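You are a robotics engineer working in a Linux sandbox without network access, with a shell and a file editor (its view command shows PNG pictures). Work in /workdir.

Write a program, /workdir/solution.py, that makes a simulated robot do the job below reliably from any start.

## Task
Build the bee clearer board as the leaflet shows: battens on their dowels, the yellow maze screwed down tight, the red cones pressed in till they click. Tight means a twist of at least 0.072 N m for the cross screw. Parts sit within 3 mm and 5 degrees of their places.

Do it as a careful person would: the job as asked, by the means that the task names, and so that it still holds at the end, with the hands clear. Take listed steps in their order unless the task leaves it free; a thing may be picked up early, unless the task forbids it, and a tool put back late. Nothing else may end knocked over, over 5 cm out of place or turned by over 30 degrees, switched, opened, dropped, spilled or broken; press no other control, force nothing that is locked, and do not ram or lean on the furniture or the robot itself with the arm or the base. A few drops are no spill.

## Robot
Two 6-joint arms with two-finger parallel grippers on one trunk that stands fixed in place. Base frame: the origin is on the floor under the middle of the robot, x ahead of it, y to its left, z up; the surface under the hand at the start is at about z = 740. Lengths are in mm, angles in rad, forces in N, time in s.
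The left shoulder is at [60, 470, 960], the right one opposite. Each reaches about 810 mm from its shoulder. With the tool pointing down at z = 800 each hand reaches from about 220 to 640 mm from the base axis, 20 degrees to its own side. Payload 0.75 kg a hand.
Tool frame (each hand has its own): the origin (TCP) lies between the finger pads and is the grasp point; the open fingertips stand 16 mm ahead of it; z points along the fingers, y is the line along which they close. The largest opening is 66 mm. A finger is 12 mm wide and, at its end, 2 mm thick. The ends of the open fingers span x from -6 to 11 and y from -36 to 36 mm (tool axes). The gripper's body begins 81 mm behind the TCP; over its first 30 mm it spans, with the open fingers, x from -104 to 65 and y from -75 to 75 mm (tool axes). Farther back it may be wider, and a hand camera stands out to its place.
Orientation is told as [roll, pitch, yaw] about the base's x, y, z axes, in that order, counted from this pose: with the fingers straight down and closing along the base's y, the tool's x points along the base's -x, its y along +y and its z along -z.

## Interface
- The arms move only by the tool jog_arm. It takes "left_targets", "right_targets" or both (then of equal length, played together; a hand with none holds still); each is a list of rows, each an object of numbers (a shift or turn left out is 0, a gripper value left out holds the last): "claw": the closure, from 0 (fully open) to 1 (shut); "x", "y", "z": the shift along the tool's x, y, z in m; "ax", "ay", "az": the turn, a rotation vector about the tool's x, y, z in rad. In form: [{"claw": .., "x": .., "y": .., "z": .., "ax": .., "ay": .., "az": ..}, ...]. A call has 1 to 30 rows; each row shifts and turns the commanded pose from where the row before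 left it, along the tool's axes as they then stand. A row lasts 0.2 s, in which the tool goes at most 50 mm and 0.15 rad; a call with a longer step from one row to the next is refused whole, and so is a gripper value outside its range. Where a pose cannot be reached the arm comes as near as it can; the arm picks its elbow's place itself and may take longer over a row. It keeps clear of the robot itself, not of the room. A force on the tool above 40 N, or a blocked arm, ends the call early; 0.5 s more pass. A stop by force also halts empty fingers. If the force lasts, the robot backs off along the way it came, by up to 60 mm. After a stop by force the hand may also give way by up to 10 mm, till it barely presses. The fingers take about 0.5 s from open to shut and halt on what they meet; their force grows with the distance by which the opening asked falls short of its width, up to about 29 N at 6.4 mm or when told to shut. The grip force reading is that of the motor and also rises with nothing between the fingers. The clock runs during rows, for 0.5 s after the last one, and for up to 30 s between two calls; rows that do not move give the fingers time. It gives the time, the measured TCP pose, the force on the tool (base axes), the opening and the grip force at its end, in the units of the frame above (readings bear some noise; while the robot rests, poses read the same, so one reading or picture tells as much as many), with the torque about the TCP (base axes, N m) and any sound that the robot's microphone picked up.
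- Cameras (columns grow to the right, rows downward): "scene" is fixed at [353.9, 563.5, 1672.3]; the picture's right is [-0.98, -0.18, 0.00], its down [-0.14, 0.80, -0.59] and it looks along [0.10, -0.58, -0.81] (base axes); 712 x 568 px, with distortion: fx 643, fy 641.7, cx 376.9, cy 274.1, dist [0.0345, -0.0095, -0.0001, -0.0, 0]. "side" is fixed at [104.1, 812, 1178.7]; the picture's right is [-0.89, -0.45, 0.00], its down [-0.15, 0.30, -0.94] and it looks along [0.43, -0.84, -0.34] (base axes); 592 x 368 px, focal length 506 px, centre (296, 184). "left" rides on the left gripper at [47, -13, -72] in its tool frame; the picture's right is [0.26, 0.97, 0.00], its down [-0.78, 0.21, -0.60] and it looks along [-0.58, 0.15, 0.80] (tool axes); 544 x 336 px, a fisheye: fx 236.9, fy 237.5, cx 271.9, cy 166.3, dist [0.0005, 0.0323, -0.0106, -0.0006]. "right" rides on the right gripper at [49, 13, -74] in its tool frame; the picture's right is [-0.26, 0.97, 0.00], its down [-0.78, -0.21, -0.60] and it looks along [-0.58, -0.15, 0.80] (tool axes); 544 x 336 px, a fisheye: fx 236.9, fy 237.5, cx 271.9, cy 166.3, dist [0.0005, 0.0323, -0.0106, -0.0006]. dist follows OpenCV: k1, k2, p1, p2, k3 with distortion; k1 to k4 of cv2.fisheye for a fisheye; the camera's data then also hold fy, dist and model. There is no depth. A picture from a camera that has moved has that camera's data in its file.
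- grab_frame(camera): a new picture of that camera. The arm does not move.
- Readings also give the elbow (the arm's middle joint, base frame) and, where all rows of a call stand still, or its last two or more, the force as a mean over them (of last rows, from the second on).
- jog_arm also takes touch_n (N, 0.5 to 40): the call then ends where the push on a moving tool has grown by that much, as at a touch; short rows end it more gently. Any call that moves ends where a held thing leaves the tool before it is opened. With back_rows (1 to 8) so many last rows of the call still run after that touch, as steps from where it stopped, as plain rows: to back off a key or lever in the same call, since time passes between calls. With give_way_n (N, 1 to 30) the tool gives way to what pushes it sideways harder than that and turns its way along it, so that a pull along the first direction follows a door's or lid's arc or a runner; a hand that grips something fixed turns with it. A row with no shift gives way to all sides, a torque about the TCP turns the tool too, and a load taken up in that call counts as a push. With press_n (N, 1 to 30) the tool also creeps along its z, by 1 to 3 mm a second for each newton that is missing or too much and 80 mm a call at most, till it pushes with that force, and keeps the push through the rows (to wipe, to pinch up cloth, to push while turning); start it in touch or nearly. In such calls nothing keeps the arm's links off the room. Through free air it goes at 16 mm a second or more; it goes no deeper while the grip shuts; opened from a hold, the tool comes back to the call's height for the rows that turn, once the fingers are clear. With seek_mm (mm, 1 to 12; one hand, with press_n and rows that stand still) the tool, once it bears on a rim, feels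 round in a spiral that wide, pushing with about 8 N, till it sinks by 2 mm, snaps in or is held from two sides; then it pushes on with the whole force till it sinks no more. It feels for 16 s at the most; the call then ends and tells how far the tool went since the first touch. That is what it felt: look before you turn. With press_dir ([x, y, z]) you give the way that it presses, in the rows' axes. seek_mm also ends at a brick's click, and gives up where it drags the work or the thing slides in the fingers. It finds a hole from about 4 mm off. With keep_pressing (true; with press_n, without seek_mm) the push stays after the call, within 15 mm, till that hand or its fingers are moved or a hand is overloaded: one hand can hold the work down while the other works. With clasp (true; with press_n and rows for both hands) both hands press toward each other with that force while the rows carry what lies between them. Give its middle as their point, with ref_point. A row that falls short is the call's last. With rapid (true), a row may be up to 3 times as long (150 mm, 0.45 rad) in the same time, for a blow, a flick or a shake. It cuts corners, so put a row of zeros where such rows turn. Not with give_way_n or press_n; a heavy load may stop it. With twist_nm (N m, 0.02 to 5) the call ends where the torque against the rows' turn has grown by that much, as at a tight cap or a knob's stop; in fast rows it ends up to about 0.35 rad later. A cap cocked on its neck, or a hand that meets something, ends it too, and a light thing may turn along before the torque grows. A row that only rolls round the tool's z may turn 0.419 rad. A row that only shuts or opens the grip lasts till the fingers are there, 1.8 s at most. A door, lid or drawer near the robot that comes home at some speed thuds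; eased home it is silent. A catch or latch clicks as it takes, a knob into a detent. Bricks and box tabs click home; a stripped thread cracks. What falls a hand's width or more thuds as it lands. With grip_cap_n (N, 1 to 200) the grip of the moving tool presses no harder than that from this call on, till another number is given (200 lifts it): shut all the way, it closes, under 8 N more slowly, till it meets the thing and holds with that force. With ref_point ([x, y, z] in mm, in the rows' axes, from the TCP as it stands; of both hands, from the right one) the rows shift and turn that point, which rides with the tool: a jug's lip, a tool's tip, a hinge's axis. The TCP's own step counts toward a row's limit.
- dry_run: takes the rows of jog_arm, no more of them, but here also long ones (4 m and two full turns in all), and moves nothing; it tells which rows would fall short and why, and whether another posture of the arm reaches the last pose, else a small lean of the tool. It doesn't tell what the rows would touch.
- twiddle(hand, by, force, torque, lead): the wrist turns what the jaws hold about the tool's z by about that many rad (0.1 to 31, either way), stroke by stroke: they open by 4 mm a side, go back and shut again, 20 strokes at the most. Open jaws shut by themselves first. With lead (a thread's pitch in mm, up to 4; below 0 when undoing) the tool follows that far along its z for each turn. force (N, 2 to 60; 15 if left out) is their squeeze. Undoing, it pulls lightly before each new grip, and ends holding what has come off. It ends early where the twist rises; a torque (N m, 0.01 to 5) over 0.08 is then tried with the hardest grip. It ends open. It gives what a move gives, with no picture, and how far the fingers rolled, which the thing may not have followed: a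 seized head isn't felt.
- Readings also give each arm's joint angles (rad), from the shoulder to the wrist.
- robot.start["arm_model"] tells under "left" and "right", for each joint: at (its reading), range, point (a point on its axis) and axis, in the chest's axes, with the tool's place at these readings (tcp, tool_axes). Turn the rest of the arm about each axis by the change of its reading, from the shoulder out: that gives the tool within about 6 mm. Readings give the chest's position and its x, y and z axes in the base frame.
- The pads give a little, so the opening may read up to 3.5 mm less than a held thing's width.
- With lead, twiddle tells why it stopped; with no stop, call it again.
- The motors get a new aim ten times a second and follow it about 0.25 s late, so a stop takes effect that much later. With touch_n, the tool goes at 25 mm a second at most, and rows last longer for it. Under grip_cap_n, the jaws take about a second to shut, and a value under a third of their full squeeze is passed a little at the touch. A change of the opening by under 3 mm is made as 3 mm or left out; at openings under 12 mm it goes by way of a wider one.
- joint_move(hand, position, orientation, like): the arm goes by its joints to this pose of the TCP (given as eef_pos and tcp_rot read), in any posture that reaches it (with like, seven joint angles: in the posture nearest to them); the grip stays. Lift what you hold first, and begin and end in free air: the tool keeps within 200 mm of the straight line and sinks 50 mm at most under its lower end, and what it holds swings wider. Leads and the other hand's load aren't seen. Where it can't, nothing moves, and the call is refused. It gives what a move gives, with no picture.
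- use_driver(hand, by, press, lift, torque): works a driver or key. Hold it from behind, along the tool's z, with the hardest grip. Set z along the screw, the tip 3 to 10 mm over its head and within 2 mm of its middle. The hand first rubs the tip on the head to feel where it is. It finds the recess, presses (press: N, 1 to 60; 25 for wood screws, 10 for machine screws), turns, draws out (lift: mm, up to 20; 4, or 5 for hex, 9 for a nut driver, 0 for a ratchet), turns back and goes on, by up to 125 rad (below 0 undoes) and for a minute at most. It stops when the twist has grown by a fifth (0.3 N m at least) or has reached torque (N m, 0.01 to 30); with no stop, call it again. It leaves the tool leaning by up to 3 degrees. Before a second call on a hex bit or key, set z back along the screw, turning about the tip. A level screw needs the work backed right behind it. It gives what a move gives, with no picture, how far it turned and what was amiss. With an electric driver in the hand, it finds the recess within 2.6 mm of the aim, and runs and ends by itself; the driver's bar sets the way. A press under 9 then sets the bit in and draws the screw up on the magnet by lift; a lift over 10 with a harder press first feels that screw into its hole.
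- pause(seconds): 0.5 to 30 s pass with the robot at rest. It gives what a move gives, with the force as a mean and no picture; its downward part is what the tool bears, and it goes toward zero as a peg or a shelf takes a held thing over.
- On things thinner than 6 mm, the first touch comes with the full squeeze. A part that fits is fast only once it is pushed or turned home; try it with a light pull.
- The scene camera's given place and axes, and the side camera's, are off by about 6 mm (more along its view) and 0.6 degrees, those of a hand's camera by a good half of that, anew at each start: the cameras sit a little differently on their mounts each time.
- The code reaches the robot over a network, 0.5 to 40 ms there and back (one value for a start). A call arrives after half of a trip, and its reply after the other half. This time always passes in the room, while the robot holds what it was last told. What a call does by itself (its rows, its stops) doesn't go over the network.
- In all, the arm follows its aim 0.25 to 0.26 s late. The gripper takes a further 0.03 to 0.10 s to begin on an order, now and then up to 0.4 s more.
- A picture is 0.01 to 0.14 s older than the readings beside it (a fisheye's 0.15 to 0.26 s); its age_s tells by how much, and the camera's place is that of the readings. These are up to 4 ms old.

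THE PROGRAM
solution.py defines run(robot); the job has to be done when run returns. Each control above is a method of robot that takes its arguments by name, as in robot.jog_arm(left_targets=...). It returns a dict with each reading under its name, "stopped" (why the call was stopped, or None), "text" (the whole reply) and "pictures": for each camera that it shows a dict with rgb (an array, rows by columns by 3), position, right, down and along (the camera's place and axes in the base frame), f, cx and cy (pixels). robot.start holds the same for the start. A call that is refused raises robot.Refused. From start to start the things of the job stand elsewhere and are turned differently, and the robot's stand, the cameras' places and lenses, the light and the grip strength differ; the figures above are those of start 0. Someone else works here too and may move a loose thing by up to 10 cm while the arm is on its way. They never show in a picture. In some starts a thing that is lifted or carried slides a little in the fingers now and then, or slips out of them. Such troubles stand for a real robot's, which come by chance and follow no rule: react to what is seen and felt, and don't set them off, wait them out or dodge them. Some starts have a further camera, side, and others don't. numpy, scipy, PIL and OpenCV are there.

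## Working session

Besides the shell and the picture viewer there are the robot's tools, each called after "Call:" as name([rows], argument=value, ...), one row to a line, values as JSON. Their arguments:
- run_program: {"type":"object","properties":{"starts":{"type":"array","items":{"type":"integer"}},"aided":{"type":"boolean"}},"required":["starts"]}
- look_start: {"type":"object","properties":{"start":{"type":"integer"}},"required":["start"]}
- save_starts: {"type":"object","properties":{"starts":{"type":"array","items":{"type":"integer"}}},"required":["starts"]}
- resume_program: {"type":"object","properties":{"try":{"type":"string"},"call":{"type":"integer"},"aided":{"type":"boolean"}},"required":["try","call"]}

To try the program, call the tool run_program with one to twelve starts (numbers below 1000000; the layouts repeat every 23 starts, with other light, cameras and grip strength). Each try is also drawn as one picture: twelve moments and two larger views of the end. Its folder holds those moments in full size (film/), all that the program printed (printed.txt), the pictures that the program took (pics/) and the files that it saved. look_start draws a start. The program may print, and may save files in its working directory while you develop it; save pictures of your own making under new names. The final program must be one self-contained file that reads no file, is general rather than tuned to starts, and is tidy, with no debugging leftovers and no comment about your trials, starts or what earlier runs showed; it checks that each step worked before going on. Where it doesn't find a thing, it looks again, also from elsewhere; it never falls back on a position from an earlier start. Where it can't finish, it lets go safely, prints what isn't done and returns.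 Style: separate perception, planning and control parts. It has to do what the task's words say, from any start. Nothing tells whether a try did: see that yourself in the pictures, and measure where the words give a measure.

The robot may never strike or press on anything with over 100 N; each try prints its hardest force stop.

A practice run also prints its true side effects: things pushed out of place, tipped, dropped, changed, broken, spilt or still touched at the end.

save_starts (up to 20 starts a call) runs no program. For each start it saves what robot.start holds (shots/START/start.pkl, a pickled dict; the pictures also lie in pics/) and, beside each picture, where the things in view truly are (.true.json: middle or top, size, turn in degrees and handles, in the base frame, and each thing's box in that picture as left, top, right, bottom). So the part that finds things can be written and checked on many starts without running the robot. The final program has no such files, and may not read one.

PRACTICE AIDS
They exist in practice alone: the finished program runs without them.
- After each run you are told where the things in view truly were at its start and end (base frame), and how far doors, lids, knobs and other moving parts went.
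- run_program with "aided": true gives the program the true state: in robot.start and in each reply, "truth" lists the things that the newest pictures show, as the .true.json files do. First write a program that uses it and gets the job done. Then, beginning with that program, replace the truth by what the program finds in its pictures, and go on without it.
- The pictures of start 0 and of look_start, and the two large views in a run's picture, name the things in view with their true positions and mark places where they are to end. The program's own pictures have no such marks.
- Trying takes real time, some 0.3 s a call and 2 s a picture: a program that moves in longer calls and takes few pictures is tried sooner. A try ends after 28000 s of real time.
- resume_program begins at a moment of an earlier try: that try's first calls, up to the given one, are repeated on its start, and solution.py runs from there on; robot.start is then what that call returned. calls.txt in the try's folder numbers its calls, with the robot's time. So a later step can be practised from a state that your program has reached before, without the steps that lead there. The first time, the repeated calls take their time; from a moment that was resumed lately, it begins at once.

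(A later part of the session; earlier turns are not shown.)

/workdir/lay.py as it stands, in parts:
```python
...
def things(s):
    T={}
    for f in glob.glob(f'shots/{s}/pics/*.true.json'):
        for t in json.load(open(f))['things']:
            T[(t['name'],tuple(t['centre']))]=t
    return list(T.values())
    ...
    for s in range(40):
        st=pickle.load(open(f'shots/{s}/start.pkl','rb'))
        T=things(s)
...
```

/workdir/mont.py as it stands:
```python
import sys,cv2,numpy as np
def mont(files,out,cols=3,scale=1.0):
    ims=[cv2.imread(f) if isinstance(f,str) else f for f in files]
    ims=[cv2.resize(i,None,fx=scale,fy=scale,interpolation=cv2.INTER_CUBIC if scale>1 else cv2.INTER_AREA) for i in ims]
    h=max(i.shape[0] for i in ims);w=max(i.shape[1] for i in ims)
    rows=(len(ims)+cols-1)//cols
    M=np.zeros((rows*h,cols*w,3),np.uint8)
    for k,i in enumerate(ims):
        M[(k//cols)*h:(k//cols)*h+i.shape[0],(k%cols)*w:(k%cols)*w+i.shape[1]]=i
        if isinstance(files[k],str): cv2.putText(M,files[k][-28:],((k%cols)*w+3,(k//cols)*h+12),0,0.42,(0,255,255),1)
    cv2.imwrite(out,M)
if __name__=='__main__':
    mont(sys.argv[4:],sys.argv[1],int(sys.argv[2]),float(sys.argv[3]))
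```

```bash
cd /workdir; ls -R runs | head -70; head -c 5000 runs/003_start0/printed.txt; head -20 runs/003_start0/calls.txt | cut -c1-250
```

```text
runs:
003_start0

runs/003_start0:
calls.txt
film
film.png
pics
printed.txt
solution.py

runs/003_start0/film:
00_0s.png
01_6s.png
02_6s.png
03_6s.png
04_11s.png
05_11s.png
06_13s.png
07_13s.png
08_19s.png
09_19s.png
10_19s.png
11_22s.png

runs/003_start0/pics:
000_left.json
000_left.png
000_right.json
000_right.png
000_scene.json
000_scene.png
000_side.json
000_side.png
002_right.json
002_right.png
006_right.json
006_right.png
009_right.json
009_right.png
010_scene.json
010_scene.png
011_side.json
011_side.png
013_right.json
013_right.png
015_right.json
015_right.png
017_right.json
017_right.png
019_right.json
019_right.png
022_right.json
022_right.png
024_right.json
024_right.png
025_scene.json
025_scene.png
026_side.json
026_side.png
028_right.json
028_right.png
030_left.json
030_left.png
032_left.json
032_left.png
035_left.json
035_left.png
036_scene.json
036_scene.png
/workdir/runs/003_start0 ['.link', 'solution.py', 'printed.txt', 'pics'] True 3.13.15 (main, Aug  5 2026, 12:25:43) [GCC 15.3.0] 2 ['Refused', 'start']
[{'name': 'clearer board', 'centre': [553.0, -135.0, 753.0], 'size': [520.0, 210.0, 26.0], 'yaw': -91.0, 'tilt': 0, 'foot_top_z': [740.0, 766.0]}, {'name': 'long batten', 'centre': [347.0, -143.0, 749.0], 'size': [520.0, 20.0, 18.0], 'yaw': -86.0, 'tilt': 0, 'foot_top_z': [740.0, 758.0]}, {'name': 'short batten', 'centre': [579.0, 189.0, 749.0], 'size': [210.0, 20.0, 18.0], 'yaw': -12.0, 'tilt': 0, 'foot_top_z': [740.0, 758.0]}, {'name': 'long batten', 'centre': [403.0, -122.0, 749.0], 'size': [520.0, 20.0, 18.0], 'yaw': -91.0, 'tilt': 0, 'foot_top_z': [740.0, 758.0]}, {'name': 'short batten', 'centre':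 [654.0, 297.0, 749.0], 'size': [210.0, 20.0, 18.0], 'yaw': -173.0, 'tilt': 0, 'foot_top_z': [740.0, 758.0]}, {'name': 'escape maze', 'centre': [557.0, -446.0, 745.0], 'size': [164.0, 56.0, 10.0], 'yaw': -1.0, 'tilt': 0, 'foot_top_z': [740.0, 750.0]}, {'name': 'escape cone', 'centre': [334.0, 197.0, 752.0], 'size': [36.0, 36.0, 52.0], 'yaw': 156.0, 'tilt': 107, 'foot_top_z': [722.0, 782.0]}, {'name': 'escape cone', 'centre': [451.0, 293.0, 752.0], 'size': [36.0, 36.0, 52.0], 'yaw': 133.0, 'tilt': 106, 'foot_top_z': [724.0, 780.0]}, {'name': 'escape cone', 'centre': [408.0, -451.0, 752.0], 'size': [36.0, 36.0, 52.0], 'yaw': -42.0, 'tilt': 106, 'foot_top_z': [724.0, 780.0]}, {'name': 'escape cone', 'centre': [350.0, -530.0, 752.0], 'size': [36.0, 36.0, 52.0], 'yaw': -74.0, 'tilt': 107, 'foot_top_z': [727.0, 778.0]}, {'name': 'stubby screwdriver', 'centre': [524.0, -548.0, 756.0], 'size': [95.0, 36.0, 33.0], 'yaw': 31.0, 'tilt': 0, 'foot_top_z': [740.0, 773.0], 'handles': [[502.0, -562.0, 756.0]]}]
go right [ 550. -450.  900.] [0, 0, 0] -> [546.7, -446.0, 900.5] [0.0, 0.009, -0.001] [-5.7, 0.0, -0.2] [-0.06, 0.01, -0.04] [0.049, 0.529, 0.0, 1.342, 0.0, 1.281, 0.049] None [] 0.9 2.0
time_s: 2.0
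left_eef_pos: [287.7, 29.1, 1036.0]
left_tcp_rot: [0.019, 0.01, -0.005]
left_force: [1.6, -3.5, 1.2]
left_ft_torque: [0.01, 0.04, -0.01]
left_gripper_width: 66.0
left_gripper_force: 0.1
left_joint angles: [1.094, 0.536, 0.0, 0.873, 0.0, 1.756, 1.089]
left_elbow: [154.0, 287.9, 1187.0]
right_eef_pos: [546.7, -446.0, 900.5]
right_tcp_rot: [0.0, 0.009, -0.001]
right_force: [-5.7, 0.0, -0.2]
right_ft_torque: [-0.06, 0.01, -0.04]
right_gripper_width: 66.0
right_gripper_force: 0.2
right_joint angles: [0.049, 0.529, 0.0, 1.342, 0.0, 1.281, 0.049]
right_elbow: [262.2, -460.2, 1189.2]
right joints allow a turn about the tool's z of: [2.967, -2.967]
chest position: [-0.0, -0.0, 960.0]
chest axes: [[1.0, 0.0, 0.0], [0.0, 1.0, 0.0], [0.0, 0.0, 1.0]]
dict_keys(['stopped', 'text', 'time_s', 'left_eef_pos', 'left_tcp_rot', 'left_force', 'left_ft_torque', 'left_gripper_width', 'left_gripper_force', 'left_joint angles', 'left_elbow', 'right_eef_pos', 'right_tcp_rot', 'right_force', 'right_ft_torque', 'right_gripper_width', 'right_gripper_force', 'right_joint angles', 'right_elbow', "right joints allow a turn about the tool's z of", 'chest position', 'chest axes', 'truth', 'pictures'])
pic right 0.76 None
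taken
[{'name': 'clearer board', 'centre': [553.0, -135.0, 753.0], 'size': [520.0, 210.0, 26.0], 'yaw': -91.0, 'tilt': 0, 'foot_top_z': [740.0, 766.0]}, {'name': 'long batten', 'centre': [347.0, -143.0, 749.0], 'size': [520.0, 20.0, 18.0], 'yaw': -86.0, 'tilt': 0, 'foot_top_z': [740.0, 758.0]}, {'name': 'short batten', 'centre': [579.0, 189.0, 749.0], 'size': [210.0, 20.0, 18.0], 'yaw': -12.0, 'tilt': 0, 'foot_top_z': [740.0, 758.0]}, {'name': 'long batten', 'centre': [403.0, -122.0, 749.0], 'size': [520.0, 20.0, 18.0], 'yaw': -91.0, 'tilt': 0, 'foot_top_z': [740.0, 758.0]}, {'name': 'short batten', 'centre': [654.0, 297.0, 749.0], 'size': [210.0, 20.0, 18.0], 'yaw': -173.0, 'tilt': 0, 'foot_top_z': [740.0, 758.0]}, {'name': 'escape maze', 'centre': [557.0, -446.0, 745.0], 'size': [164.0, 56.0, 10.0], 'yaw': -1.0, 'tilt': 0, 'foot_top_z': [740.0, 750.0]}, {'name': 'escape cone', 'centre': [334.0, 197.0, 752.0], 'size': [36.0, 36.0, 52.0], 'yaw': 156.0, 'tilt': 107, 'foot_top_z': [722.0, 782.0]}, {'name': 'escape cone', 'centre': [451.0, 293.0, 752.0], 'size': [36.0, 36.0, 52.0], 'yaw': 133.0, 'tilt': 106, 'foot_top_z': [724.0, 780.0]}, {'name': 'escape cone', 'centre': [408.0, -451.0, 752.0], 'size': [36.0, 36.0, 52.0], 'yaw': -42.0, 'tilt': 106, 'foot_top_z': [724.0, 780.0]}, {'name': 'escape cone', 'centre': [350.0, -530.0, 752.0], 'size': [36.0, 36.0, 52.0], 'yaw': -74.0, 'tilt': 107, 'foot_top_z': [727.0, 778.0]}, {'name': 'cross screw', 'centre': [667.0, -458.0, 754.0], 'size': [9.0, 9.0, 20.0], 'yaw': -90.0, 'tilt': 0, 'foot_top_z': [744.0, 764.0]}, {'name': 'cross screw', 'centre': [667.0, -502.0, 754.0], 'size': [9.0, 9.0, 20.0], 'yaw': -90.0, 'tilt': 0, 'foot_top_z': [744.0, 764.0]}, {'name': 'stubby screwdriver', 'centre': [524.0, -548.0, 756.0], 'size': [95.0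, 36.0, 33.0], 'yaw':1 2.0 s jog_arm
2 2.0 s grab_frame
3 2.7 s jog_arm
4 3.4 s jog_arm
5 4.6 s jog_arm
6 4.6 s grab_frame
7 5.5 s jog_arm
8 5.5 s grab_frame
9 5.6 s grab_frame
10 5.6 s grab_frame
11 6.7 s jog_arm
12 6.8 s grab_frame
13 7.9 s jog_arm
14 7.9 s grab_frame
15 9.2 s jog_arm
16 9.3 s grab_frame
17 10.4 s jog_arm
18 10.4 s grab_frame
19 11.3 s jog_arm
20 11.4 s grab_frame
```

```bash
cd /workdir; grep '^go' runs/003_start0/printed.txt | head -6; P=runs/003_start0/pics; python3 mont.py v/a.png 2 1.8 $P/{002,006,009,013,015,017}_right.png; python3 mont.py v/b.png 2 1.8 $P/{019,022,024}_right.png $P/{032,035}_left.png $P/028_right.png; ls $P | tail -8
```

```text
go right [ 550. -450.  900.] [0, 0, 0] -> [546.7, -446.0, 900.5] [0.0, 0.009, -0.001] [-5.7, 0.0, -0.2] [-0.06, 0.01, -0.04] [0.049, 0.529, 0.0, 1.342, 0.0, 1.281, 0.049] None [] 0.9 2.0
go right [ 550. -450.  900.] [0, 0, 0] -> [547.9, -445.9, 900.7] [0.0, 0.007, -0.001] [-6.1, 0.0, 0.0] [-0.04, 0.02, -0.06] [0.049, 0.531, 0.0, 1.337, 0.0, 1.281, 0.049] None [] 0.28 2.7
go right [ 550. -450.  900.] [0, 0, 0] -> [548.0, -445.9, 900.7] [0.0, 0.007, -0.001] [-4.8, -1.4, -0.1] [-0.03, -0.02, -0.02] [0.049, 0.531, 0.0, 1.337, 0.002, 1.281, 0.049] None [] 0.28 3.4
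go right [ 600. -470.  830.] [0, 0, 0] -> [599.7, -465.4, 831.6] [0.002, 0.011, 0.002] [-6.9, 0.5, 0.9] [-0.07, 0.02, -0.05] [0.009, 0.803, 0.0, 1.087, 0.002, 1.262, 0.005] None [] 0.52 4.6
go right [ 640. -480.  810.] [0, -0.2, 0] -> [642.3, -474.0, 814.3] [0.009, -0.194, 0.002] [1.3, 0.3, 0.8] [-0.06, 0.07, -0.07] [-0.01, 0.84, 0.0, 1.093, 0.014, 1.018, -0.021] None [] 0.44 5.5
go right [ 540. -450.  800.] [0, 0, 0] -> [540.8, -451.1, 792.1] [0.009, 0.017, 0.003] [6.5, -0.9, -2.2] [0.02, 0.04, 0.07] [0.035, 0.675, 0.0, 1.478, 0.012, 1.005, 0.024] None [] 0.47 6.7
035_left.json
035_left.png
036_scene.json
036_scene.png
037_side.json
037_side.png
039_left.json
039_left.png
```

View /workdir/v/a.png

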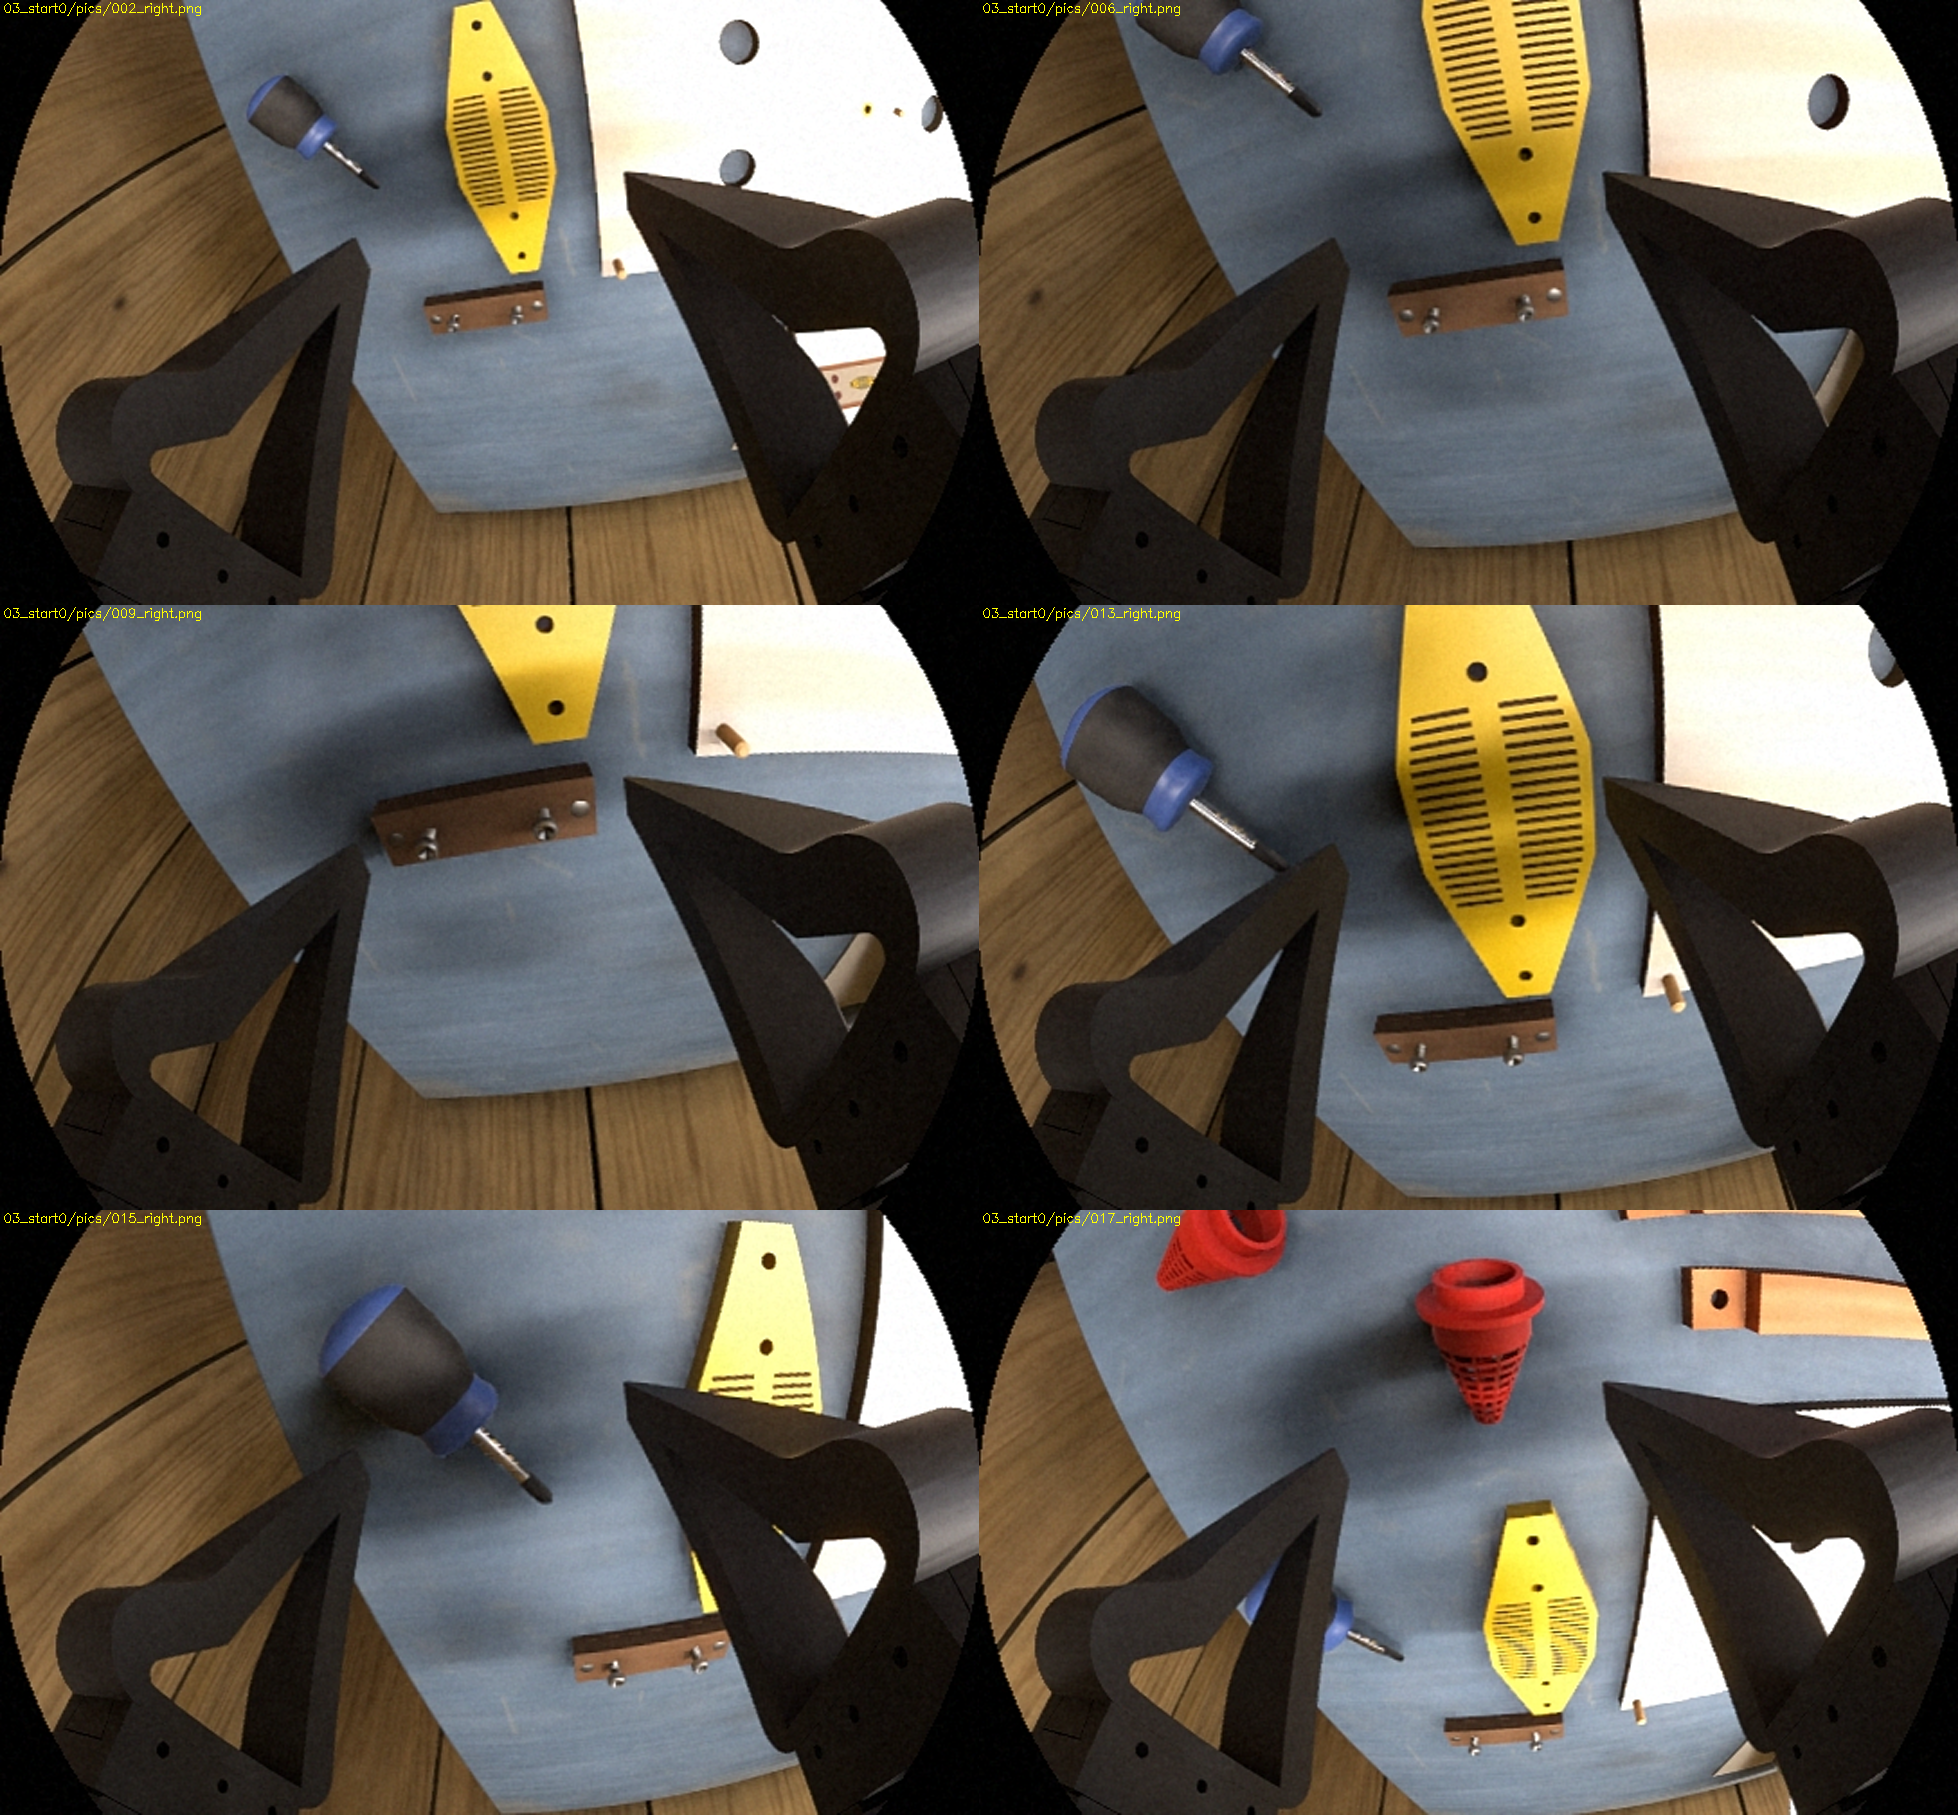

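View /workdir/v/b.png

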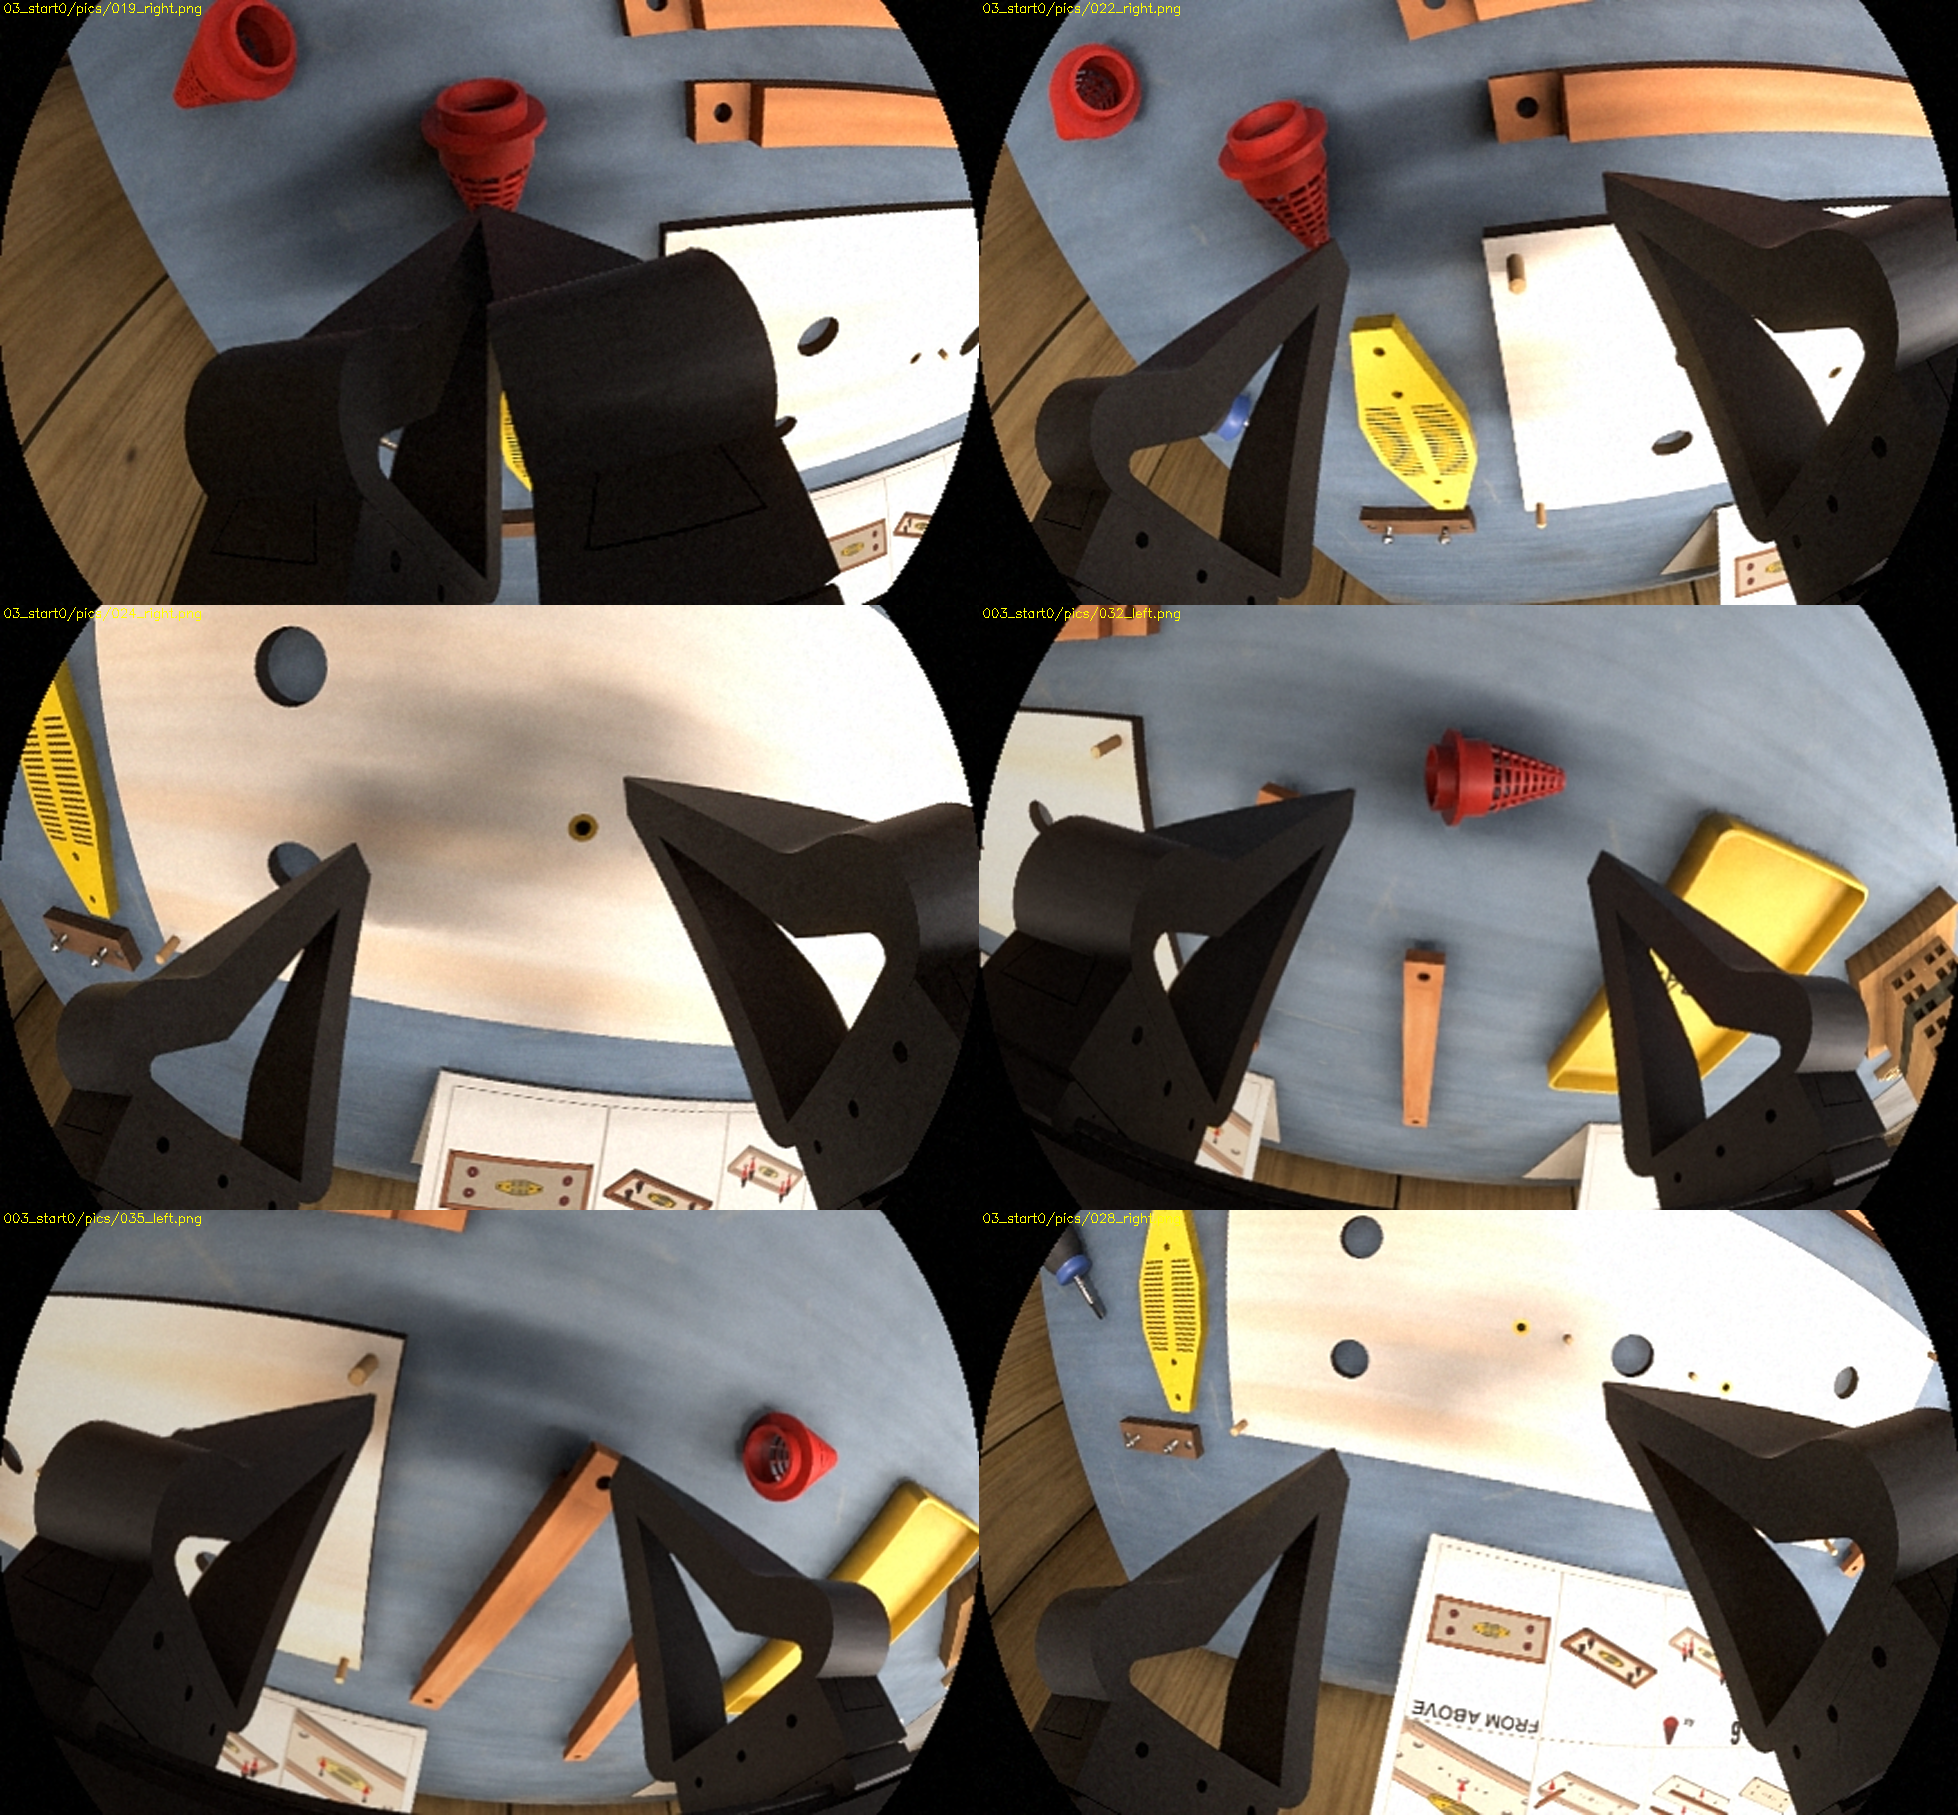

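```bash
cd /workdir; mkdir -p src dev
cat > dev/util.py <<'E'
import json,cv2,numpy as np,pickle,sys
sys.path.insert(0,'/workdir')
def loadpic(f):
    d=json.load(open(f.replace('.png','.json')));d={k:(np.array(v) if isinstance(v,list) else v) for k,v in d.items()}
    d['rgb']=cv2.imread(f)[:,:,::-1].copy();return d
def proj(p,X):
    R=np.array([p['right'],p['down'],p['along']]);c=(X-p['position'])@R.T
    f=p['f'];fy=p.get('fy',f);k=p.get('dist',np.zeros(5))
    if p.get('model')=='fisheye':
        r=np.hypot(c[...,0],c[...,1]);t=np.arctan2(r,c[...,2]);t2=t*t
        s=t*(1+t2*(k[0]+t2*(k[1]+t2*(k[2]+t2*k[3]))))/np.maximum(r,1e-9)
        x=c[...,0]*s;y=c[...,1]*s
    else:
        x=c[...,0]/c[...,2];y=c[...,1]/c[...,2];r2=x*x+y*y;s=1+r2*(k[0]+r2*(k[1]+r2*k[4]))
        x,y=x*s+2*k[2]*x*y+k[3]*(r2+2*x*x),y*s+k[2]*(r2+2*y*y)+2*k[3]*x*y
    return np.stack([f*x+p['cx'],fy*y+p['cy']],-1)
def ortho(p,z,x0,x1,y0,y1,res):
    X,Y=np.meshgrid(np.arange(x1,x0,-res),np.arange(y1,y0,-res),indexing='ij')
    uv=proj(p,np.stack([X,Y,np.full_like(X,z,dtype=float)],-1)).astype(np.float32)
    return cv2.remap(p['rgb'],uv[...,0],uv[...,1],cv2.INTER_CUBIC)
E
cat > dev/t1.py <<'E'
from util import *
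from mont import mont
ims=[]
for s in (0,2,9,12,15,25,35,37,20,1,3,6):
    st=pickle.load(open(f'shots/{s}/start.pkl','rb'))
    im=ortho(st['pictures']['scene'],745,150,1100,-800,700,2.5)[:,:,::-1].copy()
    for x in range(200,1100,100): cv2.line(im,(0,int((1100-x)/2.5)),(12,int((1100-x)/2.5)),(0,255,0));cv2.putText(im,str(x),(12,int((1100-x)/2.5)+4),0,0.35,(0,255,0))
    cv2.putText(im,str(s),(280,20),0,0.6,(0,255,255),2)
    ims.append(im)
mont(ims,'v/a.png',3,1)
E
python3 dev/t1.py
```

```text
(no output)
```

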